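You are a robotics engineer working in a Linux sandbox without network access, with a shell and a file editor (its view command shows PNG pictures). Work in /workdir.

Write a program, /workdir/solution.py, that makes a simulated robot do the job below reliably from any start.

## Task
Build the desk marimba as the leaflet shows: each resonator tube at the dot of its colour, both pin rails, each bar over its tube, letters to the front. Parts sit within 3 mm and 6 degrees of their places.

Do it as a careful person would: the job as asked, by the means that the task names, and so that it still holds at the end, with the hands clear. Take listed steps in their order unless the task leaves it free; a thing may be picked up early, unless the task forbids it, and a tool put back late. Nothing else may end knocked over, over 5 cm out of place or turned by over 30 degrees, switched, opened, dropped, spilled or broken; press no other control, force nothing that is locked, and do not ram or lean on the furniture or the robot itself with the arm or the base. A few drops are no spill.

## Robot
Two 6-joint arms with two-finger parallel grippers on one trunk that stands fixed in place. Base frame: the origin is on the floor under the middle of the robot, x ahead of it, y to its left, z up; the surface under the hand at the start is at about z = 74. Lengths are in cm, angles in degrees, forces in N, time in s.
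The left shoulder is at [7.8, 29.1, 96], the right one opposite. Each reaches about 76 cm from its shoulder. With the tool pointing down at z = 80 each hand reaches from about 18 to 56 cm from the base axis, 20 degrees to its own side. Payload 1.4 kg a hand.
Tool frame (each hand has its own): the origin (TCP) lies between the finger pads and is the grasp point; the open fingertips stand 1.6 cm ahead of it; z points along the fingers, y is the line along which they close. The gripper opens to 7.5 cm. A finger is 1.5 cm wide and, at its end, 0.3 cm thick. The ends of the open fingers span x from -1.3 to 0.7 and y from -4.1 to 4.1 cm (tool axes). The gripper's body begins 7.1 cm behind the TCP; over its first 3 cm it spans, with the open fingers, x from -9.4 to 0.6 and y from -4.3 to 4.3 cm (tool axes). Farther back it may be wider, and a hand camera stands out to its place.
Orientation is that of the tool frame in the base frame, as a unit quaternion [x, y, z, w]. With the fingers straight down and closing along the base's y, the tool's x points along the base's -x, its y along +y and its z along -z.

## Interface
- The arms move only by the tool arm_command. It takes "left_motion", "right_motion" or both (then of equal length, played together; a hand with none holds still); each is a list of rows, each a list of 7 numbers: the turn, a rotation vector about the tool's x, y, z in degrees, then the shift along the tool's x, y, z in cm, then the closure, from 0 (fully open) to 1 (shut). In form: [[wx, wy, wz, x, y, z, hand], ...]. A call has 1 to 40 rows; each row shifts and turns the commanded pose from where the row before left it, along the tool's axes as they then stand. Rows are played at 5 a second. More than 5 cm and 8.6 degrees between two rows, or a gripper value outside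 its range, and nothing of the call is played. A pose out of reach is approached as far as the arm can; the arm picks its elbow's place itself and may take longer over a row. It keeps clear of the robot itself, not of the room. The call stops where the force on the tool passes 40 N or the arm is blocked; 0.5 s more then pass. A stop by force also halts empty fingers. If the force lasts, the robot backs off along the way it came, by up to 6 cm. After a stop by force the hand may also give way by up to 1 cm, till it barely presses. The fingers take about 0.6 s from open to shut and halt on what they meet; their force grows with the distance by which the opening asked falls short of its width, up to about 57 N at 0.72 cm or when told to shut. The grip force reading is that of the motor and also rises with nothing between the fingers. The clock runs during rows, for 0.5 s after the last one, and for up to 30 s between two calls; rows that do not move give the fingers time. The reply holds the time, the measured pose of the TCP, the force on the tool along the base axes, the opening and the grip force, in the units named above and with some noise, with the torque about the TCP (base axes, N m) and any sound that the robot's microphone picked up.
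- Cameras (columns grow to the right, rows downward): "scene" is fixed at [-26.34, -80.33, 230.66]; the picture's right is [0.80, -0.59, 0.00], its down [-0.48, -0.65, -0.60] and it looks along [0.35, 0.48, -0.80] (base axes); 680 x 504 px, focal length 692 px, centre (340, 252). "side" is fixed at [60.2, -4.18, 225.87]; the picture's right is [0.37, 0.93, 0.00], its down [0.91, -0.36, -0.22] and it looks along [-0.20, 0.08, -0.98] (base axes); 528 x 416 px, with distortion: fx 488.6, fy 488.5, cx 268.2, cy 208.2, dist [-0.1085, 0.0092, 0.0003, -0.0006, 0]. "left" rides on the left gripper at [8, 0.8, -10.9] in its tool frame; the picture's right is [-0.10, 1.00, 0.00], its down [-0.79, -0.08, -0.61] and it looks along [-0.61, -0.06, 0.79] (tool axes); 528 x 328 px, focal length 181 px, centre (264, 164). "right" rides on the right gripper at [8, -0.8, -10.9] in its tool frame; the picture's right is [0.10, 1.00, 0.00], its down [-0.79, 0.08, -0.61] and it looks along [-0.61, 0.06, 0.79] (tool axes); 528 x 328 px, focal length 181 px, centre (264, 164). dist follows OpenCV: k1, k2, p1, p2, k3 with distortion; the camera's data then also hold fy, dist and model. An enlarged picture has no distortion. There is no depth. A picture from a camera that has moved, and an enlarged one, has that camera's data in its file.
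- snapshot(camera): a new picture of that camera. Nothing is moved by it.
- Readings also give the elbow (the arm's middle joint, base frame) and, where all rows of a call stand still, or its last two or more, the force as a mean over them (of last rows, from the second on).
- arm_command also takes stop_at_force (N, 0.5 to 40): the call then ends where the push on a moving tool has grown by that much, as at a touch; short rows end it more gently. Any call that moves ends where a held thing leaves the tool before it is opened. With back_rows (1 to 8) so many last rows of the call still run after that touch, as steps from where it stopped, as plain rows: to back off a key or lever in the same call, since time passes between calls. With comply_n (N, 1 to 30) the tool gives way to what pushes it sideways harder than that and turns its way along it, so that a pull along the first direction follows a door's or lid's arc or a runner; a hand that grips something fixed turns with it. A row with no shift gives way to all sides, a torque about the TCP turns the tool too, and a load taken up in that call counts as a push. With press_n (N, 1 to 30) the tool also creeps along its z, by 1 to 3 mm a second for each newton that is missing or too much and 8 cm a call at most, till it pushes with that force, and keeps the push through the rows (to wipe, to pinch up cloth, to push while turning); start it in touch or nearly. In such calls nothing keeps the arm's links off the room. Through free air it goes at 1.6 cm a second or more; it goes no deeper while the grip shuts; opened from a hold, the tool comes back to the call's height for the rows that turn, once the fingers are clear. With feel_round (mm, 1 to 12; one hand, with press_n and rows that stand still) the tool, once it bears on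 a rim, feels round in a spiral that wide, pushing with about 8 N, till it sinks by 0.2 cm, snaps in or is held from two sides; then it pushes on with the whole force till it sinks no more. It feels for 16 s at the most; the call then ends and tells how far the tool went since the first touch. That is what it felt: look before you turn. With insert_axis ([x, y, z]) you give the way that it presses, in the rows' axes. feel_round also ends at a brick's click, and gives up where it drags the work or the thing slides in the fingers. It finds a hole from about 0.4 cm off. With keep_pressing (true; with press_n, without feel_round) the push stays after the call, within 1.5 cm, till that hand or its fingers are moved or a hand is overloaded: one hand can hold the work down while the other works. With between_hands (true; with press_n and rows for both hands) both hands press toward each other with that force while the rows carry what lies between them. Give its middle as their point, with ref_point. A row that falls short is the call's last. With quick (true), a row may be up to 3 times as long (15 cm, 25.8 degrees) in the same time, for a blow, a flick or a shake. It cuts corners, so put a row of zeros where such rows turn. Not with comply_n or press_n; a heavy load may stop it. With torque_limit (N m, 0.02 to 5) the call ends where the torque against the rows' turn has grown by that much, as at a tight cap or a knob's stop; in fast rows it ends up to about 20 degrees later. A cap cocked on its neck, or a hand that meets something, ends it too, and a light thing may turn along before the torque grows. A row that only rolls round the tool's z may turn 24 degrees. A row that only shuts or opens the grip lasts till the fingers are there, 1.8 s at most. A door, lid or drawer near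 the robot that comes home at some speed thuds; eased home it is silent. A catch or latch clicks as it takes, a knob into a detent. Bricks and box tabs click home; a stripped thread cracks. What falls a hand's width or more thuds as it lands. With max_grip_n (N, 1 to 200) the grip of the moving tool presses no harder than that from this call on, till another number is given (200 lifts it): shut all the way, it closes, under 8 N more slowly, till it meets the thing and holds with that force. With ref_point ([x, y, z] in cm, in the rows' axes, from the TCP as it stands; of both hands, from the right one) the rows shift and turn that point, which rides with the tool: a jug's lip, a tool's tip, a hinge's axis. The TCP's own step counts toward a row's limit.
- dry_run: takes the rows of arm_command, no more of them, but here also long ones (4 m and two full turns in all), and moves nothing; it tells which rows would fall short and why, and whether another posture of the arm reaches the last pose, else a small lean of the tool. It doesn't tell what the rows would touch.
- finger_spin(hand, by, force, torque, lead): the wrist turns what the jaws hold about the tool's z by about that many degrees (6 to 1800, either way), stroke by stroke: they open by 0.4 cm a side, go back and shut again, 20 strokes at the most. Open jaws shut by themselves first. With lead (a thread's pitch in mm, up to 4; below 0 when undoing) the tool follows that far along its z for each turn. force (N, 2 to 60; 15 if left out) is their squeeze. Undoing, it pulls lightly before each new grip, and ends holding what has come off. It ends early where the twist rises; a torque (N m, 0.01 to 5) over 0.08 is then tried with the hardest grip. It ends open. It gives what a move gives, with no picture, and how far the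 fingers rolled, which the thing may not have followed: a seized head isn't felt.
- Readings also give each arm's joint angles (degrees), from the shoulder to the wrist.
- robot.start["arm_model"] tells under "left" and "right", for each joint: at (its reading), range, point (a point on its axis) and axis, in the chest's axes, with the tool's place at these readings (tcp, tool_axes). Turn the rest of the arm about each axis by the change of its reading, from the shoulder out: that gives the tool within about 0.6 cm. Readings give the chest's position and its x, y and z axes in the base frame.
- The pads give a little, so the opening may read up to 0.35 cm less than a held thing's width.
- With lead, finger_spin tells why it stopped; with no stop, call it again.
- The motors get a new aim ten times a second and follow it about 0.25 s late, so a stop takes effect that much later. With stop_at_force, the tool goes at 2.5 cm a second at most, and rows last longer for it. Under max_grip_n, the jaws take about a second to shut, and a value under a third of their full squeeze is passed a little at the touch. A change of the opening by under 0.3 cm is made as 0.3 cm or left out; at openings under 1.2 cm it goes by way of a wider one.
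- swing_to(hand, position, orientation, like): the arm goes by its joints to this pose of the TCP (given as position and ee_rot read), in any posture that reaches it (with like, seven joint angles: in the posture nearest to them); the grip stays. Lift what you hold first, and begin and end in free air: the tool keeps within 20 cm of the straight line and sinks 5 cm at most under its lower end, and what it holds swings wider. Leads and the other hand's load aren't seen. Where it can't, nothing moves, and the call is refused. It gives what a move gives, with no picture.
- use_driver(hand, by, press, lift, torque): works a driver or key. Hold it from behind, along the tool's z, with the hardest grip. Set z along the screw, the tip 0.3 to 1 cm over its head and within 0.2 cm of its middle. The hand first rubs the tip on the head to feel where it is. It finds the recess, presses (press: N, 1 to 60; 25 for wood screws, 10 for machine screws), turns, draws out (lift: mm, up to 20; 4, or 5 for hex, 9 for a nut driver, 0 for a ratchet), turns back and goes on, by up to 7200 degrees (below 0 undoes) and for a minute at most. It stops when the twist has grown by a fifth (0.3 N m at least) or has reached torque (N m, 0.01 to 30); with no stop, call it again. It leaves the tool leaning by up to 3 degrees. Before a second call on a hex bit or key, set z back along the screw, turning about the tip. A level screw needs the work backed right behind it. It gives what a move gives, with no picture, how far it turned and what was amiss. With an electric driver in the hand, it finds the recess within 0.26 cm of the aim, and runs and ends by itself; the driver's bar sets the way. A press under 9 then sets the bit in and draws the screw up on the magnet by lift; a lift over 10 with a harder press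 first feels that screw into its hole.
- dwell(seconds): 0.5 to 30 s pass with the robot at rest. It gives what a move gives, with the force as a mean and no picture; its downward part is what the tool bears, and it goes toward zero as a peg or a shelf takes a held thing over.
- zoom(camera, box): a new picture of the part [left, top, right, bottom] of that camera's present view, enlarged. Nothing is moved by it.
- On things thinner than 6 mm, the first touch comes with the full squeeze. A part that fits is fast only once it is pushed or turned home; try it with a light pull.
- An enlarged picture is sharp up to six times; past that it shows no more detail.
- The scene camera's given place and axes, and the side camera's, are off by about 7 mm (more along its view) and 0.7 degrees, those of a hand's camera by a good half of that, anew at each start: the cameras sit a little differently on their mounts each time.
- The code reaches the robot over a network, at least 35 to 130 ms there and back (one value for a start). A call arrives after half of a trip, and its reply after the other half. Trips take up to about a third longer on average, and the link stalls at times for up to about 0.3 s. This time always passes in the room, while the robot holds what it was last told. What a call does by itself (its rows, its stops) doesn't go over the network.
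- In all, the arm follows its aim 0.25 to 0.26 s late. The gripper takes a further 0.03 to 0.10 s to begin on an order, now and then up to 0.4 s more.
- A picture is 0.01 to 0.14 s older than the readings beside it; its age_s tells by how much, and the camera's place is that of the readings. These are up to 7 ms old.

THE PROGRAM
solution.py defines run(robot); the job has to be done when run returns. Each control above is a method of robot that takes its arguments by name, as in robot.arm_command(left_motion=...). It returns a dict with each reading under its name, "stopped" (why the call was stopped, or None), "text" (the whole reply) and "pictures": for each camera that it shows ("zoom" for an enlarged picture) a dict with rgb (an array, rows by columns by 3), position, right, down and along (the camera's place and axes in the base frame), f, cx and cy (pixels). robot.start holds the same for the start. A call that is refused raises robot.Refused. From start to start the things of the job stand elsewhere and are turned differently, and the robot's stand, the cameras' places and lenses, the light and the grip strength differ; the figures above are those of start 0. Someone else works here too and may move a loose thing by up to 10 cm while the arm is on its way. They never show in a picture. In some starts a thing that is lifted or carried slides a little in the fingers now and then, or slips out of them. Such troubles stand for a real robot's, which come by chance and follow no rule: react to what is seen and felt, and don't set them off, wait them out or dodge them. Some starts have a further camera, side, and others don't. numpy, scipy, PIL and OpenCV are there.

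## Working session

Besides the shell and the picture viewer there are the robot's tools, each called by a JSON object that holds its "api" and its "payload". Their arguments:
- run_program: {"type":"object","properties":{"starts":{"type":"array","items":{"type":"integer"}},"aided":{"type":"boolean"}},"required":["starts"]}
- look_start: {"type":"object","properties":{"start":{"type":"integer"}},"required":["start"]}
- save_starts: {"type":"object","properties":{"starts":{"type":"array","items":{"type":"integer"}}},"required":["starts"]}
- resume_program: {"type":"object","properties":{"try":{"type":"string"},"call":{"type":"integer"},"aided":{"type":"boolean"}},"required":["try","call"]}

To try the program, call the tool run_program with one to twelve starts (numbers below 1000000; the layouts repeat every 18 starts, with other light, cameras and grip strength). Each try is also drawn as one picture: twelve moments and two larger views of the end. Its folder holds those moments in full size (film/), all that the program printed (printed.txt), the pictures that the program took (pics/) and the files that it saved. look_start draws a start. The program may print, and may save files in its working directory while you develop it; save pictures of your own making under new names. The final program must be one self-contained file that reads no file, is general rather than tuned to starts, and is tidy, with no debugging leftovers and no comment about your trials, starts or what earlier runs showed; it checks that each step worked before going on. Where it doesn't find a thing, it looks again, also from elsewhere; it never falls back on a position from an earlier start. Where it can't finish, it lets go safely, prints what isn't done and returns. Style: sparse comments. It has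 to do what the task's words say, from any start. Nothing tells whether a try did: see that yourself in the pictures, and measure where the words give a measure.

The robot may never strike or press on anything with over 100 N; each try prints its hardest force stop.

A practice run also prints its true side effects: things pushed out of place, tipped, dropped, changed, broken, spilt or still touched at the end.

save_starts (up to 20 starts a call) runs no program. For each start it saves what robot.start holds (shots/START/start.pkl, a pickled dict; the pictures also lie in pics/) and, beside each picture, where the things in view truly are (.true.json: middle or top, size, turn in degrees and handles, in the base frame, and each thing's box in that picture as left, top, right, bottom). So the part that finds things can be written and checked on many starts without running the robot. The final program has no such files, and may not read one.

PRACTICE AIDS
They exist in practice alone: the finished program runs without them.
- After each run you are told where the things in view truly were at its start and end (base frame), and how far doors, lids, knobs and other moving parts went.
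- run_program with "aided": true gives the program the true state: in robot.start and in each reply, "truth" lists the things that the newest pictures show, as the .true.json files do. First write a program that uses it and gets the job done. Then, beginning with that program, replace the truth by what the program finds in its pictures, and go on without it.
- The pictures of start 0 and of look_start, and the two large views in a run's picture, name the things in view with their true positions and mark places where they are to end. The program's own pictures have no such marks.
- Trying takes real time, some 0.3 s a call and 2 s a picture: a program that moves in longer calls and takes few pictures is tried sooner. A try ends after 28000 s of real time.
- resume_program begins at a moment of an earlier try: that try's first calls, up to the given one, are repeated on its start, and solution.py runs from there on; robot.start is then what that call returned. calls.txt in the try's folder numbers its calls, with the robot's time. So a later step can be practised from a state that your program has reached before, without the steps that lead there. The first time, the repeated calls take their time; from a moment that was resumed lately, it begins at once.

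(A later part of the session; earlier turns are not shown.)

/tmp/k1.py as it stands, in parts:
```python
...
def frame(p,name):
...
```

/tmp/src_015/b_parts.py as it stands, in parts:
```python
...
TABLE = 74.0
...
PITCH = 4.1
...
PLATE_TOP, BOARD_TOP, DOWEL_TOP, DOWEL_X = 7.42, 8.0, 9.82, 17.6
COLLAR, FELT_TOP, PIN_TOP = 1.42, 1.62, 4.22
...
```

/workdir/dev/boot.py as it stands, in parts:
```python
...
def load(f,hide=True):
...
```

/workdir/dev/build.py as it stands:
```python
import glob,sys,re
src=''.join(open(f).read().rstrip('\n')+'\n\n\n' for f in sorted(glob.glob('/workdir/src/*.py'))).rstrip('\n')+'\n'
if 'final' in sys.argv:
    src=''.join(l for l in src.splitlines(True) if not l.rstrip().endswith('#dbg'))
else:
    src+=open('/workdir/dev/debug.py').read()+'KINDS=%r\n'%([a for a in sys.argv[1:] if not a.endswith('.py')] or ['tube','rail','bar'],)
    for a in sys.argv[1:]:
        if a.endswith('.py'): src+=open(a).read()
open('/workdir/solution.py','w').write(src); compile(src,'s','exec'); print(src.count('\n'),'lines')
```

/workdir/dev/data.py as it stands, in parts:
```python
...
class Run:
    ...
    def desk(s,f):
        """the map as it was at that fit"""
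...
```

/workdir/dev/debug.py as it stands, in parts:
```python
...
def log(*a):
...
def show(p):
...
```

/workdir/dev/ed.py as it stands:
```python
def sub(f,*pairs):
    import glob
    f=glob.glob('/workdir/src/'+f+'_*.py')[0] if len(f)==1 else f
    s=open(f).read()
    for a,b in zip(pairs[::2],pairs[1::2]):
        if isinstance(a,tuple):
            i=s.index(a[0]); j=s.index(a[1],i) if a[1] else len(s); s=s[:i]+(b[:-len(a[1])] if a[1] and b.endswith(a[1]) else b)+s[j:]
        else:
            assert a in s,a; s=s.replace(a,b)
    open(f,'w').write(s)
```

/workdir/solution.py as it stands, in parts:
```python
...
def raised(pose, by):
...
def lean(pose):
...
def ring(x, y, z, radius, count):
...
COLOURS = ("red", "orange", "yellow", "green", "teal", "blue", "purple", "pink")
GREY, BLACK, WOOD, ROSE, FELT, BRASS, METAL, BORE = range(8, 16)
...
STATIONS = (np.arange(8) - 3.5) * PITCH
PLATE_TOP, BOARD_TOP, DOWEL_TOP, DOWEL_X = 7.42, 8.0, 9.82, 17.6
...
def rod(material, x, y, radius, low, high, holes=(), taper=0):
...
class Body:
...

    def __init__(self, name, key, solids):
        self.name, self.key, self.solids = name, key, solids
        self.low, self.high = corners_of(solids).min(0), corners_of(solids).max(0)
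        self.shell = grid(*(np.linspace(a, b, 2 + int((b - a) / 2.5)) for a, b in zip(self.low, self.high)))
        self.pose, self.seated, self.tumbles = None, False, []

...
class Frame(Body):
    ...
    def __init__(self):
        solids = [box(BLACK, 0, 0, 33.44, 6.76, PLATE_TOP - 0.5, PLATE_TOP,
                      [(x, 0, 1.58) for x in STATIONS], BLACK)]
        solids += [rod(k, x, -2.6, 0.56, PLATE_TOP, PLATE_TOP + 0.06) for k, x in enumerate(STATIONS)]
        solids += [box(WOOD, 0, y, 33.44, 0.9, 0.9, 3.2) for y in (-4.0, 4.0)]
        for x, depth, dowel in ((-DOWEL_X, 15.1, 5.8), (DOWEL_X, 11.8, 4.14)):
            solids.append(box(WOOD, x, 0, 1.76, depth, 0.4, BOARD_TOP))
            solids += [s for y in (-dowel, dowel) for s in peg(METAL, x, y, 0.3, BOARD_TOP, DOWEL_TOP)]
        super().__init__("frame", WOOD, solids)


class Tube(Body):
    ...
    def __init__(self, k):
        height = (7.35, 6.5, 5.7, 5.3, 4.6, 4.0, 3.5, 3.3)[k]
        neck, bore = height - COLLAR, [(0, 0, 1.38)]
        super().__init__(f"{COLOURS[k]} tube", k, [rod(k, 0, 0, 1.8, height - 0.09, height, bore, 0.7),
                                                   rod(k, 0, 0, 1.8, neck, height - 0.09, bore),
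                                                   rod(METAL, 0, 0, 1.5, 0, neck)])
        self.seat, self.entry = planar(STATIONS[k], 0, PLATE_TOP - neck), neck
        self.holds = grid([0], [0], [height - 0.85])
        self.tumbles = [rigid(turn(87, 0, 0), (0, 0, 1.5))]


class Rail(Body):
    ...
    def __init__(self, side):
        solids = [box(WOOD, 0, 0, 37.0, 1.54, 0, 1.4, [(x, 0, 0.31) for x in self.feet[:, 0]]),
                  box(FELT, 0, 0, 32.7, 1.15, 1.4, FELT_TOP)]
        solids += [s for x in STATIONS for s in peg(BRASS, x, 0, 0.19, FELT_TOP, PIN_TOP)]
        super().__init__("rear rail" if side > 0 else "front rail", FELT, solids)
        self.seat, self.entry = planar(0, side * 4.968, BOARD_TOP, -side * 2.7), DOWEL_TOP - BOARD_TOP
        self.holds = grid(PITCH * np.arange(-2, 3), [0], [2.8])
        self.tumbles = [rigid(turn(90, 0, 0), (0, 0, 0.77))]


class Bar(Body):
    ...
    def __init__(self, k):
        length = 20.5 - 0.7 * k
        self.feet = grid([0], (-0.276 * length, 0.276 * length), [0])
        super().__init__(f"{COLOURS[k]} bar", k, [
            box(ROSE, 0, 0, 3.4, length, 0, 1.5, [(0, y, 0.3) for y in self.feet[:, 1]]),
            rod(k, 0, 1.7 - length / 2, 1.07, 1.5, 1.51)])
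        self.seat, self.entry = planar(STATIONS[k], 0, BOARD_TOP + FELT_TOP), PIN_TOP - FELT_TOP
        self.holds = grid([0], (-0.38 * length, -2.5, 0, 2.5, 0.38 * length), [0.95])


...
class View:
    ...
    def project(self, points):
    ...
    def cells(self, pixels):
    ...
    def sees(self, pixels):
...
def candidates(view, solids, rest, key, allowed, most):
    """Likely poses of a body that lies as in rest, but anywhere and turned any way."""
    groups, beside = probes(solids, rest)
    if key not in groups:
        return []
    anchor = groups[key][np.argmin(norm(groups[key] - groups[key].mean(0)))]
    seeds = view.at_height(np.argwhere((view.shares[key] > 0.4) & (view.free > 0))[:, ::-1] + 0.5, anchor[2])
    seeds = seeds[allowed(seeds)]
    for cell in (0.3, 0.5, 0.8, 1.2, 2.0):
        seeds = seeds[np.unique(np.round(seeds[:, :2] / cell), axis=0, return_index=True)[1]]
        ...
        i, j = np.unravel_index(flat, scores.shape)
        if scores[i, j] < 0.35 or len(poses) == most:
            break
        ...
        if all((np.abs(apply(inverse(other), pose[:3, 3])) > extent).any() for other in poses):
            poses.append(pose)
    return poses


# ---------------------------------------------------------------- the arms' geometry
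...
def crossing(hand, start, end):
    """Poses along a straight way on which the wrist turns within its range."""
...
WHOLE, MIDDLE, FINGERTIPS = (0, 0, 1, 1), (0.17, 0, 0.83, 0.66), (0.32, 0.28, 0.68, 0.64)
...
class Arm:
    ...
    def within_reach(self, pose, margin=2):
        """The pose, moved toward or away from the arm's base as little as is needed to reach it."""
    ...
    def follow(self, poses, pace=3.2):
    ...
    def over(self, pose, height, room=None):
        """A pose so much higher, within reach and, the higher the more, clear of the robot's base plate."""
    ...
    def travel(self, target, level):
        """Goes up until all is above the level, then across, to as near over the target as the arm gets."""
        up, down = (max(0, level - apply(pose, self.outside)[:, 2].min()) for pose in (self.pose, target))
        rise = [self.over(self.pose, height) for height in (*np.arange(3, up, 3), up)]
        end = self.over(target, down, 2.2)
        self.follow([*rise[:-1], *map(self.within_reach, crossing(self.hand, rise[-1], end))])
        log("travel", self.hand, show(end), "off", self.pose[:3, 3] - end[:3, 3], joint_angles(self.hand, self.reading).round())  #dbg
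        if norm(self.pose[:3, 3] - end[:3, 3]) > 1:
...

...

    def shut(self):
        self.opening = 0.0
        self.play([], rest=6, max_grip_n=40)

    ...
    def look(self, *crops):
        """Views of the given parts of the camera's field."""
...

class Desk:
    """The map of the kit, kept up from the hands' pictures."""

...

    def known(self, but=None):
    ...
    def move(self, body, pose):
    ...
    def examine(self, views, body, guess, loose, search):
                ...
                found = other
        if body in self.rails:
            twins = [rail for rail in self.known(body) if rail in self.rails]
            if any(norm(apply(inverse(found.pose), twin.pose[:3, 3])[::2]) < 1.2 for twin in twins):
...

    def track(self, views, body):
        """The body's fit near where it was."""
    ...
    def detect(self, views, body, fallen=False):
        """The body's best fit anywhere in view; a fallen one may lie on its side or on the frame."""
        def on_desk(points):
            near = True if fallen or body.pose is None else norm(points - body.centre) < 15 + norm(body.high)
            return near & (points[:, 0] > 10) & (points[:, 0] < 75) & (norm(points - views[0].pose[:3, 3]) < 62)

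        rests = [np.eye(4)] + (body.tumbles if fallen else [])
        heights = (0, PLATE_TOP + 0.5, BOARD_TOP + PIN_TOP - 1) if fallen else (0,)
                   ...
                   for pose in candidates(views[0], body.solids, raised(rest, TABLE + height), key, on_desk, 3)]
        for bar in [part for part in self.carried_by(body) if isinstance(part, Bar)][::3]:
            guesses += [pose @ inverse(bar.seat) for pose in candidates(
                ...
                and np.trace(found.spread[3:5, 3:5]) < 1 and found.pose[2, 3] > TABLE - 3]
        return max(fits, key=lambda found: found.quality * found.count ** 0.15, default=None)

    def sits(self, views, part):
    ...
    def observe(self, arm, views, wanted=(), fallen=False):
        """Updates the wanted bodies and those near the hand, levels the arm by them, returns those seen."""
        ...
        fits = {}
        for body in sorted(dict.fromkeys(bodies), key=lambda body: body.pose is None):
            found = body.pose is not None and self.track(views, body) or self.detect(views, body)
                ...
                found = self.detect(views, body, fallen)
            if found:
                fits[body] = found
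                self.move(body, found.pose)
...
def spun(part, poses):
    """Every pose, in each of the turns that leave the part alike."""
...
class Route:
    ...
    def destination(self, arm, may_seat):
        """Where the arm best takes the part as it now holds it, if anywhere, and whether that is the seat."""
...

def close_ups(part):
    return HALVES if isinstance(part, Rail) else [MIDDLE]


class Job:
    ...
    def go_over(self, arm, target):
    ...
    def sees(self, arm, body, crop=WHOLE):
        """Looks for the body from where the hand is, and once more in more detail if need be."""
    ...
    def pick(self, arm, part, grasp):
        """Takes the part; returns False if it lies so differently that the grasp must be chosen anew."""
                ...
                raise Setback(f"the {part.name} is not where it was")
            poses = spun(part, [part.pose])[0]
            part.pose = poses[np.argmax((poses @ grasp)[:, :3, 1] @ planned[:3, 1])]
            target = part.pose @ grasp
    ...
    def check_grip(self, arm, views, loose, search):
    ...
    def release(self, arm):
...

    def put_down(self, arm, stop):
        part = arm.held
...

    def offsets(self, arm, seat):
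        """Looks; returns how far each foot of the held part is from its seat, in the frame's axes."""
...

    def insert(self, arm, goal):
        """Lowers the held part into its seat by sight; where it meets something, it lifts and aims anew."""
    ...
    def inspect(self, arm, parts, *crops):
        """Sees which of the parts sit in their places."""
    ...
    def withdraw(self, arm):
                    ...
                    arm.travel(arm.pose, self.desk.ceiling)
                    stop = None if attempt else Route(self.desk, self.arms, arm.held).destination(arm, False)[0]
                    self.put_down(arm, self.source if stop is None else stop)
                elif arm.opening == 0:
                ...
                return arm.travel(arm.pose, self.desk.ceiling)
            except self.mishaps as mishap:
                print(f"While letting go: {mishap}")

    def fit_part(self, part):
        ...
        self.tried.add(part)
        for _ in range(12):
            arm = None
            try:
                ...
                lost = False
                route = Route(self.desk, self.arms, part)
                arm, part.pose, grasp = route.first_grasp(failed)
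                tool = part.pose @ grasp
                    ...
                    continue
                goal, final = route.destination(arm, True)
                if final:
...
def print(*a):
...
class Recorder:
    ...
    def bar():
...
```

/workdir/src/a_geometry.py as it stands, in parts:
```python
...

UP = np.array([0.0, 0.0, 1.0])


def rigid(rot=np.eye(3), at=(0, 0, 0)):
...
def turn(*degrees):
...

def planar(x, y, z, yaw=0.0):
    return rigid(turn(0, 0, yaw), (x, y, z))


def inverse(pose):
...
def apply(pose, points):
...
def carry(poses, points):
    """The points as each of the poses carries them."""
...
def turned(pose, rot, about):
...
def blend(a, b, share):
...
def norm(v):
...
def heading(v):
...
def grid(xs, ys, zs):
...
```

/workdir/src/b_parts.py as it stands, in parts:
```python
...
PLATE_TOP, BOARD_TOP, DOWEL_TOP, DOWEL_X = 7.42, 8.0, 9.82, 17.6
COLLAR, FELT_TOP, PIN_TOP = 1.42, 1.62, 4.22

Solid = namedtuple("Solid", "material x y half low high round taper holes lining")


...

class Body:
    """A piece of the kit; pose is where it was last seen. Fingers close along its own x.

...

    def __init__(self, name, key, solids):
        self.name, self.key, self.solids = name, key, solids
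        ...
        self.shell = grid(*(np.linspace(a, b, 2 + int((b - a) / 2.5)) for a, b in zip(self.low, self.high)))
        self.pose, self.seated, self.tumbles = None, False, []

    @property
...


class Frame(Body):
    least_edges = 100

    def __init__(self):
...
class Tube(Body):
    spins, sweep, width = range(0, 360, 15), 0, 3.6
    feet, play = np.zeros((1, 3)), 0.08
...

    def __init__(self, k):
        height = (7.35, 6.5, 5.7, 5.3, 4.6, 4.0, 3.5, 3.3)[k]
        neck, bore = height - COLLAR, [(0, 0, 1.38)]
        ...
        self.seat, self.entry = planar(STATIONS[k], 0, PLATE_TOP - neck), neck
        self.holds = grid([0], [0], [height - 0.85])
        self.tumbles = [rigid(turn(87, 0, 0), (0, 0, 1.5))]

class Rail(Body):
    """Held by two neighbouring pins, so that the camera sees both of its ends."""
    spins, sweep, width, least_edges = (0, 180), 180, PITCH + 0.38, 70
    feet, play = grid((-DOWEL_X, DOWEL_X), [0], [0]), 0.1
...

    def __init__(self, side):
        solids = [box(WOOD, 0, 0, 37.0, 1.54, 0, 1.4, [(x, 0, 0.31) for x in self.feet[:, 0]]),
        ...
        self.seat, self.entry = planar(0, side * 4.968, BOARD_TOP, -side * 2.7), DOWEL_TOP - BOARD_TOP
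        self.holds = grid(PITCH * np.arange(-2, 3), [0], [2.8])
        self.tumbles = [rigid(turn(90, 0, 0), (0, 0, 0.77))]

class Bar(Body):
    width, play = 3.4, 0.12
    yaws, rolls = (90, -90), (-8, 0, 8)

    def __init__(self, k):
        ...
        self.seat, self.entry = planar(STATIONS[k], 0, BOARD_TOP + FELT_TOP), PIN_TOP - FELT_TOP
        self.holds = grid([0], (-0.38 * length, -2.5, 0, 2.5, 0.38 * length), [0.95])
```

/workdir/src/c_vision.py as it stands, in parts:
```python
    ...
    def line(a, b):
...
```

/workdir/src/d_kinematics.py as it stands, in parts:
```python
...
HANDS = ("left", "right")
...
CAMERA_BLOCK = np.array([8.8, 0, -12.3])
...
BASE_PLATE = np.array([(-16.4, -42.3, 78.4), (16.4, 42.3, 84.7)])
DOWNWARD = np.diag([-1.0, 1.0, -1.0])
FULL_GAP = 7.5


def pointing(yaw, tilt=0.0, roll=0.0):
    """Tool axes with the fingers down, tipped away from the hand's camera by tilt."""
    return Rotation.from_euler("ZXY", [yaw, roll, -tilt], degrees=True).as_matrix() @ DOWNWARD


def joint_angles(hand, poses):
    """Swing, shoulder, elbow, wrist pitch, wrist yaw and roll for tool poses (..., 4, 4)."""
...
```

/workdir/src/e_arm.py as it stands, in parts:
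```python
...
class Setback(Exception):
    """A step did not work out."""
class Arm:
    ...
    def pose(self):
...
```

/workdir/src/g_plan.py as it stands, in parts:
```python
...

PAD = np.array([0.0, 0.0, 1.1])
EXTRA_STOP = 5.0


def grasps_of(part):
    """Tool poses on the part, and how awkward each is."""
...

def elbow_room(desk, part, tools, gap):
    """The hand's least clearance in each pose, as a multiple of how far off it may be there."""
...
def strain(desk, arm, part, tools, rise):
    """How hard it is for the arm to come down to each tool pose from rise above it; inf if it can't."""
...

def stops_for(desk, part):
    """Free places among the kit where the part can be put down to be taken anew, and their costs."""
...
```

```bash
cd /workdir; cat > /tmp/e.py <<'E'
exec(open('/workdir/dev/ed.py').read())
sub('a','''UP = np.array([0.0, 0.0, 1.0])
''','''UP = np.array([0.0, 0.0, 1.0])
DOWNWARD = np.diag([-1.0, 1.0, -1.0])
''','''def planar(''','''def pointing(yaw, tilt=0.0, roll=0.0):
    """Tool axes with the fingers down, tipped away from the hand's camera by tilt."""
    return Rotation.from_euler("ZXY", [yaw, roll, -tilt], degrees=True).as_matrix() @ DOWNWARD


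def planar(''')
sub('d','DOWNWARD = np.diag([-1.0, 1.0, -1.0])\n','',('def pointing','def joint_angles'),'')
sub('b',('class Body','    def __init__(self, name, key'),'''class Lie:
    """A way in which a part rests on the table, with the grasps that suit it.

    Fingers close along the part's own x, at one of the holds. Spins are the turns that leave it alike.
    A fallen part is to be brought into the lie named then, and may touch down tipped by one of the tips.
    """

    def __init__(self, holds, tilts, rolls=(0,), spins=(0,), rest=np.eye(4), then=None, tips=()):
        self.rest, self.then, self.tips = rest, then, tips
        self.spins = np.array([planar(0, 0, 0, spin) for spin in spins])
        grasps, awkward = [], []
        for hold, yaw, tilt, roll in itertools.product(holds, (90,) if 180 in spins else (90, -90), tilts, rolls):
            rot = rest[:3, :3].T @ pointing(yaw, tilt, roll)
            grasps.append(rigid(rot, hold - rot @ PAD))
            awkward.append(((tilt - 8) / 25) ** 2 + (norm(hold[:2]) / 3.3) ** 2 + abs(roll) / 2)
        self.grasps, self.awkward = np.array(grasps), np.array(awkward) * (0.4 if then else 1)


class Body:
    """A piece of the kit; pose is where it was last seen.

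    A part's seat is its place on the frame, entry the height over the seat at which it meets
    its hole or pins, and feet the points that must then line up.
    """
    least_edges, lies = 25, [Lie((), ())]

''','''        self.pose, self.seated, self.tumbles = None, False, []
''','''        self.pose, self.lie, self.seated = None, None, False
''','''

class Frame(''','''
    def find_lie(self):
        spins = self.lies[0].spins
        fits = np.array([(self.pose @ spins)[:, 2, :3] @ lie.rest[2, :3] for lie in self.lies])
        lie, spin = np.unravel_index(fits.argmax(), fits.shape)
        self.lie, self.pose = self.lies[lie], self.pose @ spins[spin]


class Frame(''',
'''COLLAR, FELT_TOP, PIN_TOP = 1.42, 1.62, 4.22
''','''COLLAR, FELT_TOP, PIN_TOP = 1.42, 1.62, 4.22
PAD = np.array([0.0, 0.0, 1.1])
TILTS = (-20, -10, 0, 10, 20, 27, 34)
''',
('    spins, sweep, width = range','    def __init__(self, k):\n        height'),'''    width, feet, play = 3.6, np.zeros((1, 3)), 0.08

''',
('        self.holds = grid([0], [0], [height','class Rail'),'''        hold, steep, spins = np.array([0, 0, height - 0.85]), (-42, -35, -28, *TILTS, 41, 47), range(0, 360, 15)
        upright = Lie([hold], TILTS, spins=spins)
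        lying = Lie([hold], steep, rest=rigid(turn(87, 0, 0), 1.5 * UP), then=upright, tips=(-8, 0, 8))
        inverted = Lie([hold - 0.3 * UP], steep, spins=spins, rest=rigid(turn(180, 0, 0), height * UP),
                       then=lying, tips=(-20, 0, 20))
        self.lies = upright, lying, inverted


''',
('    spins, sweep, width, least_edges','    def __init__(self, side'),'''    width, feet, play, least_edges = PITCH + 0.38, grid((-DOWEL_X, DOWEL_X), [0], [0]), 0.1, 70

''',
('        self.holds = grid(PITCH','class Bar'),'''        gaps, tilts = PITCH * np.arange(-2, 3), (-30, *TILTS, 41)
        upright = Lie(grid(gaps, [0], [2.8]), tilts, spins=(0, 180))
        self.lies = upright, Lie(grid(gaps, [0.2], [3.45]), tilts, rest=rigid(turn(90, 0, 0), 0.77 * UP),
                                 then=upright, tips=(0, 18))


''','''    yaws, rolls = (90, -90), (-8, 0, 8)
''','',
('        self.holds = grid([0], (-0.38',None),'''        holds = grid([0], (1.9 - length / 2, -2.5, 0, 2.5, length / 2 - 1.9), [0.95])
        upright = Lie(holds, TILTS, rolls=(-8, 0, 8))
        self.lies = upright, Lie(holds[::2] - 0.3 * UP, (-28, *TILTS), rest=rigid(turn(180, 0, 0), 1.5 * UP),
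                                 then=upright, tips=(-72, 72))
''')
sub('g',('PAD = np','EXTRA_STOP = 5'),'',('def grasps_of','def elbow_room'),'',
('def stops_for',None),'''def free_places(desk, part, rest, headings, most):
    """Poses among the kit in which the part can be put down to be taken anew, and their costs."""
    low, high = desk.area.min(0), desk.area.max(0)
    spots = [p for p in grid(np.arange(22, desk.frame.pose[0, 3], 3.5), np.arange(low[1], high[1], 6), [TABLE])
             if cv2.pointPolygonTest(desk.area, tuple(p[:2]), True) > 1]
    poses = np.array([planar(*spot, yaw) for spot in spots for yaw in headings]) @ rest
    points = carry(poses, part.shell[apply(rest, part.shell)[:, 2] < 0.5])
    room = np.min([desk.room(points, part), (high + 3 - points[..., :2]).min(-1),
                   (points[..., :2] - (BASE_PLATE[1, 0], low[1] - 3)).min(-1)], (0, 2))
    cost = 4 * (1 - room / 4) ** 2 + norm(poses[:, :2, 3] - (desk.frame.pose[:2, 3] - (18, 0))) / 25
    free = np.flatnonzero(room > 0.9)
    best = free[np.argsort(cost[free])[:most]]
    return poses[best], cost[best]


def tipped(part, lie, angle):
    """The part's pose, from its pose at rest, when it is tipped over one of its lower edges."""
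    rot = turn(angle, 0, 0)
    return turned(np.eye(4), rot, part.shell[np.argmin(part.shell @ (lie.rest[2, :3] @ rot))])


def lowering(part, tip, grasp):
    """Tool poses about a righted part, from touching down to letting go.

    A part that touches down steeply is laid flat over its lower edge while it swivels in the fingers.
    """
    first = tipped(part, part.lie.then, tip) @ grasp
    last, poses = rigid(pointing(heading(first[:3, 1]) - 90, 25)), [first]
    for share in np.linspace(0, 1, 13)[1:] if abs(tip) > 45 else ():
        rot = blend(first, last, share)[:3, :3]
        hold = apply(tipped(part, part.lie.then, tip * (1 - 0.98 * share)) @ grasp, PAD)
        poses.append(rigid(rot, hold - rot @ PAD))
    return np.array(poses)


Goal = namedtuple("Goal", "pose final tip")


class Route:
    """The cheapest way of a part, by either hand and with up to two stops on the table.

    It ends in the part's seat or, if the part has fallen over, where it is righted.
    """

    def __init__(self, desk, arms, part):
        self.desk, self.arms, self.part, self.lie = desk, arms, part, part.lie

    def strains(self, poses):
        """By arm, pose, spin and grasp."""
        tools = (poses[:, None] @ self.lie.spins)[:, :, None] @ self.lie.grasps
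        return np.array([strain(self.desk, arm, self.part, tools, 3) for arm in self.arms])

    @cached_property
    def ends(self):
        if self.lie.then:
            return free_places(self.desk, self.part, self.lie.then.rest, range(0, 360, 15), 1200)
        return self.desk.frame.pose @ self.part.seat @ self.lie.spins, np.zeros(len(self.lie.spins))

    def end_strains(self, arm, grasps, slack):
        """By tip, end and grasp."""
        desk, part, (ends, costs) = self.desk, self.part, self.ends
        if not self.lie.then:
            return strain(desk, arm, part, planar(0, 0, 0.5) @ ends[:, None] @ grasps, part.entry + slack)[None]
        table = np.zeros((len(self.lie.tips), len(ends), len(grasps)))
        for cost, tip in zip(table, self.lie.tips):
            for tools in np.stack([lowering(part, tip, grasp)[::4] for grasp in grasps], 1):
                live = np.isfinite(cost)
                cost[live] = np.maximum(cost[live], strain(desk, arm, part, (ends[:, None] @ tools)[live], 3))
            cost += costs[:, None] + abs(tip) / 10
        return table

    @cached_property
    def to_end(self):
        """By arm and grasp."""
        return np.array([self.end_strains(arm, self.lie.grasps, 2).min((0, 1), initial=np.inf)
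                         for arm in self.arms]) + self.lie.awkward

    @cached_property
    def stops(self):
        """The stops, the cost from each on, and by arm and grasp the cost by way of the best stop."""
        headings = range(0, 360 // len(self.lie.spins), 30)
        poses, cost = free_places(self.desk, self.part, self.lie.rest, headings, 40 + 15 * len(headings))
        there, rest = self.strains(poses).min(2), self.to_end
        for _ in range(2):
            onward = cost + EXTRA_STOP + (there + (self.lie.awkward + rest)[:, None]).min((0, 2))
            by_stop = (there + onward[:, None]).min(1, initial=np.inf)
            rest = np.minimum(self.to_end, by_stop)
        return poses, onward, by_stop

    def first_grasp(self, failed):
        """The arm, the part's pose in the spin that suits it, and the grasp; failed ones are shunned."""
        poses, grasps = self.part.pose @ self.lie.spins, self.lie.grasps
        here = self.strains(self.part.pose[None])[:, 0] + self.lie.awkward
        for arm, tool in failed:
            unlike = norm((poses[:, None] @ grasps - tool) @ np.r_[CAMERA_BLOCK, 1])
            here[self.arms.index(arm)] += 4 * np.exp(-(unlike / 4) ** 2)
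        total = here + self.to_end[:, None]
        if total.min() > here.min() + self.to_end.min() + EXTRA_STOP:
            total = np.minimum(total, here + self.stops[2][:, None])
        if not np.isfinite(total.min()):
            raise Setback(f"no way to take the {self.part.name} to its place")
        arm, spin, grasp = np.unravel_index(total.argmin(), total.shape)
        log("plan", self.part.name, self.part.lies.index(self.lie), HANDS[arm], show(poses[spin] @ grasps[grasp]), "total %.1f here %.1f end %.1f" % (total.min(), here[arm, spin, grasp], self.to_end[arm, grasp]))  #dbg
        return self.arms[arm], poses[spin], grasps[grasp]

    def best_stop(self, arm):
        """The best stop for the part as the arm now holds it, if any, and the cost by way of it."""
        stops = self.stops[0][:, None] @ self.lie.spins
        cost = strain(self.desk, arm, self.part, stops @ inverse(arm.grip), 3) + self.stops[1].clip(0, 99)[:, None]
        if not np.isfinite(cost).any():
            return None, np.inf
        return stops[np.unravel_index(cost.argmin(), cost.shape)], cost.min()

    def goal(self, arm):
        """Where the arm best takes the part as it now holds it."""
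        grasp = inverse(arm.grip)
        unlike = norm((self.lie.grasps - grasp) @ np.r_[CAMERA_BLOCK, 1]) + norm((self.lie.grasps - grasp)[:, :3, 3])
        direct = self.end_strains(arm, grasp[None], 1)[..., 0] + self.lie.awkward[unlike.argmin()] - 2
        log("destination direct %.1f best %.1f" % (direct.min(), self.to_end.min()))  #dbg
        if direct.min() > self.to_end.min() + EXTRA_STOP:
            stop, cost = self.best_stop(arm)
            if cost < direct.min():
                return Goal(stop, False, 0)
        if not np.isfinite(direct.min()):
            raise Setback(f"the {self.part.name} cannot be taken anywhere as it is held")
        tip, end = np.unravel_index(direct.argmin(), direct.shape)
        return Goal(self.ends[0][end], True, self.lie.tips[tip] if self.lie.then else 0)
''')
E
python3 /tmp/e.py; cat dev/plansim.py
```

```text
exec(open('/workdir/dev/cal.py').read())
import time
L=pickle.load(open('/workdir/dev/layouts.pkl','rb'))
class A:
    def __init__(s,h): s.hand=h
def layout(s):
    d=Desk()
    for b in [d.frame,*d.parts]: b.pose=L[s][b.name]
    if s in (0,2,7,9,16): d.rails[1].pose=planar({0:18.5,2:20,7:17.5,9:23,16:19}[s],d.rails[0].pose[1,3],TABLE,0)
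    if s==14: d.bars[7].pose=planar(45,-45,TABLE,-90)
    d.area=cv2.convexHull(np.vstack([apply(b.pose,b.shell) for b in d.known()])[:,:2].astype(np.float32))[:,0]
    return d
def e(h,t):
    y,r,tl=Rotation.from_matrix(t[:3,:3]@DOWNWARD).as_euler('ZXY',degrees=True); return 't%.0f%s m%.0f'%(-tl,' r%.0f'%r if abs(r)>1 else '',reach_margin(h,t))
if __name__=='__main__':
  for s in map(int,sys.argv[2:]):
    d=layout(s); arms=[A(h) for h in HANDS]; t0=time.time(); out=[]; moves=0
    rails=sorted(d.rails,key=lambda r:-(d.frame.pose@r.seat)[0,3]); rails[0].pose,rails[1].pose=sorted((r.pose for r in rails),key=lambda p:-p[0,3])
    for p in d.tubes+rails+d.bars:
        txt=''; worst=0
        for i in range(5):
            r=Route(d,arms,p)
            try: arm,p.pose,g=r.first_grasp([])
            except Setback: txt+=' NOWAY'; worst=99; break
            arm.grip=inverse(g); c1=strain(d,arm,p,p.pose@g,3); goal,final=r.destination(arm,True); moves+=1
            if goal is None: txt+=' NOGOAL'; worst=99; break
            c2=strain(d,arm,p,raised(goal,.4)@g,p.entry+2 if final else 3); worst=max(worst,c1,c2)
            txt+=' %s[%s c%.0f>m%.0f c%.0f]'%(arm.hand[0],e(arm.hand,p.pose@g),c1,reach_margin(arm.hand,raised(goal,p.entry)@g),c2); p.pose=goal
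            if final: break
        else: worst=99
        p.seated=True; d.move(d.frame,d.frame.pose)
        if worst>float(sys.argv[1]) or i>1: out.append(p.name[:3]+p.name.split()[1][0].upper()+txt)
    print(s,'moves',moves,'%.0fs'%(time.time()-t0),' | '.join(out))
```

```bash
cd /workdir; cat > /tmp/e.py <<'E'
exec(open('/workdir/dev/ed.py').read())
sub('b','''    Fingers close along the part's own x, at one of the holds. Spins are the turns that leave it alike.
    A fallen part is to be brought into the lie named then, and may touch down tipped by one of the tips.
''','''    It is found by its key material. Fingers close along its own x, at one of the holds, and spins are
    the turns that leave it alike. A fallen part is to be brought into the lie named then, and may
    touch down there tipped by one of the tips.
''','''(self, holds, tilts, rolls''','''(self, key, holds=(), tilts=TILTS, rolls''',
'self.rest, self.then, self.tips = rest, then, tips','self.key, self.rest, self.then, self.tips = key, rest, then, tips',
'''    least_edges, lies = 25, [Lie((), ())]''','''    least_edges = 25''',
'''name, key, solids):
        self.name, self.key, self.solids = name, key, solids''','''name, solids):
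        self.name, self.solids = name, solids''',
'''"frame", WOOD, solids)
''','''"frame", solids)
        self.lies = [Lie(key) for key in (0, 3, 5, 7, WOOD)]
''',('        super().__init__(f"{COLOURS[k]} tube"','        self.seat, self.entry = planar(STATIONS[k], 0, PLATE'),
'''        super().__init__(f"{COLOURS[k]} tube", [rod(k, 0, 0, 1.8, height - 0.09, height, bore, 0.7),
                                                rod(k, 0, 0, 1.8, neck, height - 0.09, bore),
                                                rod(METAL, 0, 0, 1.5, 0, neck)])
''','Lie([hold], TILTS, spins','Lie(k, [hold], spins','Lie([hold','Lie(k, [hold','"front rail", FELT, solids','"front rail", solids',
'Lie(grid(gaps, [0]','Lie(FELT, grid(gaps, [0]','Lie(grid(gaps, [0.2]','Lie(WOOD, grid(gaps, [0.2]','bar", k, [','bar", [',
'Lie(holds, TILTS, rolls','Lie(k, holds, rolls','Lie(holds[::2]','Lie(ROSE, holds[::2]',
'''(-28, *TILTS), rest=rigid(turn(180, 0, 0), 1.5 * UP),
                                 then''','''(-28, *TILTS),
                                 rest=rigid(turn(180, 0, 0), 1.5 * UP), then''')
sub('c','''    if key not in groups:
        return []
''','','''        if scores[i, j] < 0.35 or len(poses) == most:''','''        if scores[i, j] < 0.35 or len(poses) >= most:''',
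'''            poses.append(pose)
''','''            poses.append(pose)
            if 45 < lean(rest) < 135:
                poses.append(turned(pose, turn(0, 0, 180), seeds[j]))
''')
sub('e','''        self.follow([*rise[:-1], *map(self.within_reach, crossing(self.hand, rise[-1], end))])
''','''        across = [self.within_reach(raised(pose, lack(pose))) for pose in crossing(self.hand, rise[-1], end)]
        self.follow(rise[:-1] + across)
''','''        up, down = (max(0, level - apply(pose, self.outside)[:, 2].min()) for pose in (self.pose, target))
''','''        def lack(pose):
            return max(0, level - apply(pose, self.outside)[:, 2].min())

        up = lack(self.pose)
''','self.over(target, down, 2.2)','self.over(target, lack(target), 2.2)',
'''shut(self):''','''shut(self, force=40):''','max_grip_n=40','max_grip_n=force')
sub('f','''class Desk:''','''def bare_ends(views, bar, pose):
    """For a bar that seems to lie face down: 1 if both ends are seen to be bare, -1 if one shows a dot, else 0."""
    bare = {}
    for view, side in itertools.product(views, (-1, 1)):
        dot, wood = (view.project(apply(pose, ring(0, side * (bar.high[1] - y), 0, 0.7, 10))) for y in (1.7, 4.2))
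        if view.sees(dot).all() and view.sees(wood).all():
            dot, wood = (np.median(view.rgb[view.cells(pixels)], 0) for pixels in (dot, wood))
            bare[side] = norm(dot - wood) < 0.35 * norm(wood)
    return len(bare) // 2 if all(bare.values()) else -1


class Desk:''',
'''        if body in self.rails:
            twins''','''        if body in self.bars and lean(found.pose) > 90:
            found = found._replace(hues=bare_ends(views, body, found.pose))
        if body in self.rails:
            twins''',
('        rests = [np.eye(4)]','        for bar in [part'),'''        lies = [lie for lie in body.lies if fallen or not lie.then]
        heights = (0, PLATE_TOP + 0.5, BOARD_TOP + PIN_TOP - 1) if fallen else (0,)
        guesses = [pose for lie, height in itertools.product(lies, heights) for pose in candidates(
            views[0], body.solids, raised(lie.rest, TABLE + height), lie.key, on_desk, 6 if lie.then else 3)]
''','''            near = True if fallen or body.pose is None else norm(points - body.centre) < 15 + norm(body.high)
''','''            if fallen:
                near = (points[:, 2] < TABLE + PLATE_TOP + 0.4) | (self.room(points - 2 * UP, body) < 4)
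            else:
                near = body.pose is None or norm(points - body.centre) < 15 + norm(body.high)
''',
'''        return max(fits, key=lambda found: found.quality * found.count ** 0.15, default=None)
''','''        return best_of(fits)

    def recover(self, views, part):
        """The best fit of a part that may have fallen."""
        kept = self.track(views, part) if part.pose is not None else None
        return best_of([kept, self.detect(views, part), self.detect(views, part, fallen=True)])
''','''def bare_ends''','''def best_of(fits):
    return max(filter(None, fits), key=lambda found: found.quality * found.count ** 0.15, default=None)


def bare_ends''',
('        for body in sorted(dict.fromkeys','            if found:\n                fits[body]'),'''        lost = [body for body in wanted if fallen and body is not self.frame]
        for body in sorted(dict.fromkeys(bodies), key=lambda body: body.pose is None or body in lost):
            if body in lost:
                found = self.recover(views, body)
            else:
                found = body.pose is not None and self.track(views, body) or self.detect(views, body)
''')
sub('h','''            poses = spun(part, [part.pose])[0]
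''','''            poses = part.pose @ part.lie.spins
''',('    def put_down','    def offsets'),'''    def put_down(self, arm, rest, tip=0):
        """Sets the held part on the table, tipped at first by so much; returns whether it is seen there."""
        def way():
            return rest @ (lowering(part, tip, inverse(arm.grip)) if tip else [inverse(arm.grip)])

        part = arm.held
        self.go_over(arm, way()[0])
        for height in (2.0, 0.0):
            views = arm.look(WHOLE)
            self.desk.observe(arm, views)
            self.check_grip(arm, views, (6, 2, 2, 0.1, 0.5, 0.5), 0.8)
            first, *onward = way()
            down = [arm.over(first, h) for h in np.linspace((arm.pose - first)[2, 3], height, 3)]
            if onward and not height:
                arm.shut(SWIVEL_GRIP)
                down += onward
            arm.follow(down, 0.8 + height)
        log("  put", show(part.pose), arm.force)  #dbg
        self.release(arm)
        part.pose = rest
        return part in self.desk.observe(arm, arm.look(WHOLE), [part])

''','''                    stop = None if attempt else Route(self.desk, self.arms, arm.held).destination(arm, False)[0]
''','''                    stop = None if attempt else Route(self.desk, self.arms, arm.held).best_stop(arm)[0]
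''','''        for _ in range(12):
            arm = None''','''        for _ in range(16):
            arm = None''','''                route = Route(self.desk, self.arms, part)
''','''                part.find_lie()
                route = Route(self.desk, self.arms, part)
''',('                goal, final = route','            except self.mishaps as mishap:\n                print(f"{part'),'''                goal = route.goal(arm)
                if goal.final and not part.lie.then:
                    self.insert(arm, goal.pose)
                    self.inspect(arm, [part], *close_ups(part))
                    lost = not part.seated
                else:
                    lost = not self.put_down(arm, goal.pose, goal.tip) or goal.final
''','''

def close_ups''','''SWIVEL_GRIP = 6


def close_ups''')
E
python3 /tmp/e.py; python3 dev/build.py; cat > dev/plansim.py <<'E'
"""plansim.py threshold layouts...  |  plansim.py fall kind count layouts..."""
import sys,pickle,time; sys.path.insert(0,'/workdir')
from solution import *
import builtins; print=builtins.print
L=pickle.load(open('/workdir/dev/layouts.pkl','rb'))
class A(Arm):
    def __init__(s,h): s.hand=h; s.postures,s.errors,s.weights=np.zeros((0,6)),np.zeros((0,3)),np.zeros((0,3))
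def layout(s):
    d=Desk()
    for b in [d.frame,*d.parts]: b.pose=L[s][b.name]@(planar(0,0,0,-90) if b in d.rails else np.eye(4)) if L[s][b.name] is not None else None
    if s in (0,2,7,9,16): d.rails[1].pose=planar({0:18.5,2:20,7:17.9,9:23,16:19}[s],d.rails[0].pose[1,3],TABLE,90)
    if s==14: d.bars[7].pose=planar(45,-45,TABLE,-90)
    d.area=cv2.convexHull(np.vstack([apply(b.pose,b.shell) for b in d.known()])[:,:2].astype(np.float32))[:,0]
    d.wall=d.frame.pose[1,3]+60; d.middle=d.frame.pose[:3,3].copy()
    return d
def carry_out(d,arms,p,stop=lambda p:False):
    txt=''; worst=0
    for i in range(8):
        p.find_lie()
        if stop(p): return txt,worst,i
        r=Route(d,arms,p)
        try:
            arm,p.pose,g=r.first_grasp([]); arm.grip=inverse(g); c1=strain(d,arm,p,p.pose@g,3); goal=r.goal(arm)
        except Setback as e: return txt+' NOWAY',99,i
        seat=goal.final and not p.lie.then
        end=goal.pose@(lowering(p,goal.tip,g)[0] if goal.tip else g)
        c2=strain(d,arm,p,raised(end,.4*seat),p.entry+2 if seat else 3); worst=max(worst,c1,c2)
        txt+=' %s[%s c%.0f>%s c%.0f tip%d]'%(arm.hand[0],show(p.pose@g),c1,show(end),c2,goal.tip); p.pose=goal.pose
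        if seat: return txt,worst,i+1
    return txt,99,8
if __name__=='__main__':
  fall=sys.argv[1]=='fall'
  for s in map(int,sys.argv[4 if fall else 2:]):
    d=layout(s); arms=[A(h) for h in HANDS]; t0=time.time(); out=[]; moves=0; rng=np.random.default_rng(s)
    rails=sorted(d.rails,key=lambda r:-(d.frame.pose@r.seat)[0,3]); rails[0].pose,rails[1].pose=sorted((r.pose for r in rails),key=lambda p:-p[0,3])
    if fall:
        kind=[p for p in d.tubes+rails+d.bars if sys.argv[2] in p.name]; pick=list(rng.choice(kind,int(sys.argv[3])))
    for p in d.tubes+rails+d.bars:
        if fall:
            home=p.pose
            for _ in range(pick.count(p)):
                for _ in range(500):
                    lie=rng.choice(p.lies[1:]); yaw=rng.uniform(0,360) if p in d.tubes else heading(home[:3,0])+rng.normal()*8+180*rng.integers(2)
                    p.pose=planar(*(home[:3,3]+rng.normal(size=3)*(3,3,0)),yaw)@lie.rest; pts=apply(p.pose,p.shell)
                    if d.room(pts,p).min()>.1 and pts[:,0].min()>15: break
                t0=time.time(); txt,worst,n=carry_out(d,arms,p,lambda p:not p.lie.then)
                print(s,p.name,p.lies.index(lie),'n',n,'worst %.0f %.0fs'%(worst,time.time()-t0),re.sub(r'\.\d| r-?0','',txt) if (re:=__import__('re')) else '',show(p.pose) if worst==99 else '',flush=True)
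        else:
            txt,worst,n=carry_out(d,arms,p); moves+=n
            if worst>float(sys.argv[1]) or n>2: out.append(p.name[:3]+p.name.split()[1][0].upper()+__import__('re').sub(r'\.\d| r-?0| tip0','',txt))
        p.seated=True; d.move(d.frame,d.frame.pose)
    if not fall: print(s,'moves',moves,'%.0fs'%(time.time()-t0),' | '.join(out),flush=True)
E
(python3 dev/plansim.py fall bar 1 0 2 5 7 8 12 15 17 > /tmp/o1 2>&1 &  python3 dev/plansim.py fall rail 1 0 2 5 7 8 12 15 17 > /tmp/o2 2>&1; wait); cat /tmp/o1 /tmp/o2;  python3 dev/plansim.py fall tube 1 0 2 5 7 8 12 15 17
```

```text
1629 lines
0 purple bar 1 n 1 worst 1 1s  l[(36 34 75 y-1 t34) c1>(30 24 82 y-105 t106) c1 tip-72] 
2 purple bar 1 n 1 worst 2 2s  l[(55 19 75 y9 t34) c2>(31 18 82 y-120 t106) c1 tip-72] 
5 blue bar 1 n 1 worst 2 1s  l[(54 58 75 y-18 t34) c2>(30 24 82 y-105 t106) c1 tip-72] 
7 pink bar 1 n 1 worst 1 1s  r[(46 -39 75 y-6 t34) c1>(24 -18 81 y-75 t106) c1 tip-72] 
8 blue bar 1 n 1 worst 1 2s  l[(43 58 75 y-24 t34) c1>(30 24 82 y-105 t106) c1 tip72] 
12 teal bar 1 n 2 worst 3 4s  r[(58 -20 75 y9 t20) c3>(29 5 75 y90 t20) c0 tip0] r[(29 -1 75 y90 t34) c1>(31 -17 82 y120 t106) c1 tip72] 
15 pink bar 1 n 1 worst 1 2s  r[(36 -32 75 y9 t34) c1>(25 -28 81 y90 t106) c1 tip-72] 
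17 blue bar 1 n 1 worst 1 1s  l[(53 36 75 y29 t34) c1>(30 26 82 y-105 t106) c0 tip-72] 
0 rear rail 1 n 2 worst 3 2s  l[(17 10 76 y-1 t-20) c3>(22 37 76 y-0 t-20) c1 tip0] l[(21 45 76 y-0 t20) c3>(22 21 78 y-0 t-52) c0 tip18] 
2 front rail 1 n 1 worst 1 1s  r[(22 -11 76 y-4 t-20) c1>(36 -9 78 y-0 t52) c1 tip18] 
5 front rail 1 n 2 worst 2 2s  l[(23 5 76 y-13 t-10) c0>(29 8 76 y-30 t-10) c0 tip0] l[(31 12 76 y-30 t20) c2>(26 16 78 y30 t-52) c0 tip18] 
7 front rail 1 n 3 worst 28 2s  l[(18 -2 76 y-8 t-10) c2>(22 0 76 y-0 t-10) c2 tip0] r[(21 -3 76 y-0 t10) c8>(25 16 76 y180 t10) c5 tip0] r[(25 16 76 y180 t20) c28>(22 -33 78 y-0 t-52) c0 tip18] 
8 front rail 1 n 1 worst 1 1s  l[(27 18 76 y0 t-20) c1>(36 12 78 y-15 t52) c1 tip18] 
12 front rail 1 n 1 worst 1 1s  l[(28 4 76 y9 t-20) c1>(36 -11 78 y-0 t52) c1 tip18] 
15 rear rail 1 n 2 worst 3 3s  l[(17 9 76 y2 t-20) c3>(31 14 76 y30 t-20) c1 tip0] l[(32 10 76 y30 t20) c0>(25 12 78 y15 t-52) c1 tip18] 
17 front rail 1 n 1 worst 1 1s  r[(30 -10 76 y6 t-20) c1>(36 -8 78 y-0 t52) c1 tip18] 
0 purple tube 2 n 2 worst 0 3s  l[(27 46 76 y-8 t34) c0>(23 47 76 y135 t-39) c0 tip20] l[(24 47 76 y-45 t-28) c0>(28 -28 77 y-75 t51) c0 tip8] 
2 purple tube 1 n 2 worst 0 5s  l[(30 15 76 y17 t10) c0>(32 -6 76 y-90 t10) c0 tip0] r[(32 -6 76 y90 t41) c0>(32 -16 77 y-75 t-46) c0 tip0] 
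5 blue tube 2 n 3 worst 0 3s  r[(32 -13 76 y51 t41) c0>(26 -23 76 y15 t-32) c0 tip20] r[(26 -23 76 y15 t-0) c0>(30 -19 76 y60 t-0) c0 tip0] r[(30 -19 76 y60 t27) c0>(39 -35 78 y-105 t-52) c0 tip8] 
7 pink tube 2 n 4 worst 0 6s  r[(20 -40 76 y-37 t-10) c0>(29 0 76 y105 t-10) c0 tip0] r[(28 0 76 y75 t34) c0>(23 -35 76 y15 t-39) c0 tip20] r[(23 -36 76 y15 t-0) c0>(31 -31 76 y60 t-0) c0 tip0] r[(30 -32 76 y60 t41) c0>(22 -35 77 y15 t-46) c0 tip0] 
8 blue tube 1 n 0 worst 99 2s  NOWAY (18.5 -8.5 75.5 y-5 t-0 r87)
12 teal tube 1 n 1 worst 2 1s  l[(33 40 76 y71 t34) c0>(35 -7 78 y-150 t-45) c2 tip8] 
15 pink tube 2 n 3 worst 3 4s  r[(20 -25 76 y-21 t-20) c0>(39 -5 76 y90 t-20) c0 tip0] l[(39 -4 76 y-90 t34) c0>(39 14 76 y-90 t-39) c0 tip20] l[(39 15 76 y-90 t41) c3>(25 37 77 y90 t-46) c0 tip0] 
17 blue tube 2 n 3 worst 0 2s  r[(34 -31 76 y43 t41) c0>(29 -31 76 y-15 t-32) c0 tip20] r[(29 -31 76 y-15 t-0) c0>(30 -35 76 y60 t-0) c0 tip0] r[(30 -35 76 y-120 t-20) c0>(35 21 77 y30 t59) c0 tip8] 
```

```bash
cd /workdir; cat > /tmp/top.py <<'E'
import pickle,json,glob,cv2,numpy as np
ims=[]
for s in range(18):
    st=pickle.load(open(f'/workdir/shots/{s}/start.pkl','rb'))
    if 'side' not in st['pictures']: continue
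    p=st['pictures']['side']; t=json.load(open(glob.glob(f'/workdir/shots/{s}/pics/*side*.true.json')[0]))
    t=t if isinstance(t,list) else t.get('things',t)
    fr=[x for x in t if 'frame' in json.dumps(x)]
    if not fr: continue
    m=fr[0].get('middle'); 
    xs=np.arange(m[0]+45,m[0]-15,-.25); ys=np.arange(m[1]+40,m[1]-40,-.25)
    P=np.stack([*np.meshgrid(xs,ys,indexing='ij'),np.full((len(xs),len(ys)),74.)],-1)
    q=(P-p['position'])@np.array([p['right'],p['down'],p['along']]).T; u=q[...,:2]/q[...,2:]
    if 'dist' in p: r2=(u**2).sum(-1,keepdims=True); u=u*(1+p['dist'][0]*r2+p['dist'][1]*r2**2)
    px=(u*p['f']+(p['cx'],p['cy'])).astype(np.float32)
    im=cv2.remap(p['rgb'][...,::-1].copy(),px[...,0],px[...,1],cv2.INTER_CUBIC)
    for d in (0,10,15,20): c=int((45-d)*4); cv2.line(im,(0,c),(25,c),(0,0,255)); cv2.line(im,(295,c),(320,c),(0,0,255))
    for d in (-20,0,20): c=int((40-d)*4); cv2.line(im,(c,0),(c,12),(0,0,255))
    cv2.putText(im,f"{s} cam {np.round(np.array(p['position'])-m).astype(int)}",(3,232),0,.4,(255,0,0)); ims.append(im)
ims=ims[:8]
while len(ims)%4: ims.append(ims[0]*0)
cv2.imwrite('/tmp/a.png',np.vstack([np.hstack(ims[i:i+4]) for i in range(0,len(ims),4)]))
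E
python3 /tmp/top.py
```

```text
Traceback (most recent call last):
  File "/tmp/top.py", line 11, in <module>
    xs=np.arange(m[0]+45,m[0]-15,-.25); ys=np.arange(m[1]+40,m[1]-40,-.25)
                 ~^^^
TypeError: 'NoneType' object is not subscriptable
```

View /tmp/a.png

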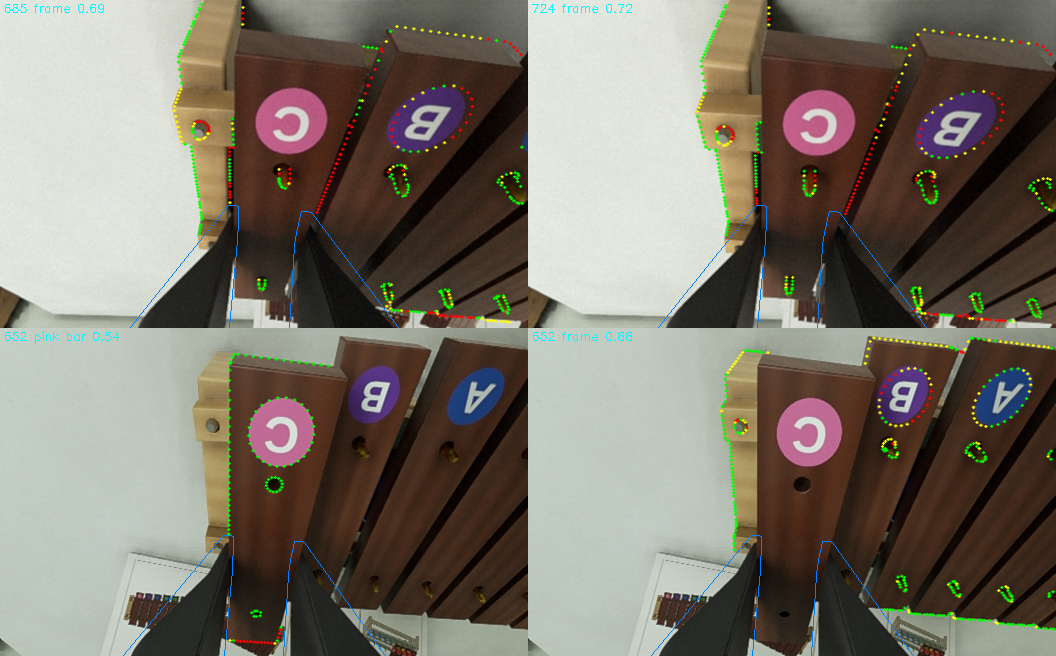

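```bash
cd /workdir; python3 - <<'E'
s=open('/tmp/top.py').read()
s=s.replace("m=fr[0].get('middle');","m=np.array(next(v for v in fr[0].values() if isinstance(v,list) and len(v)==3 and v[2]>70));")
exec(s)
E
```

```text
Traceback (most recent call last):
  File "<stdin>", line 3, in <module>
  File "<string>", line 22, in <module>
ValueError: all the input array dimensions except for the concatenation axis must match exactly, but along dimension 0, the array at index 0 has size 240 and the array at index 2 has size 241
```

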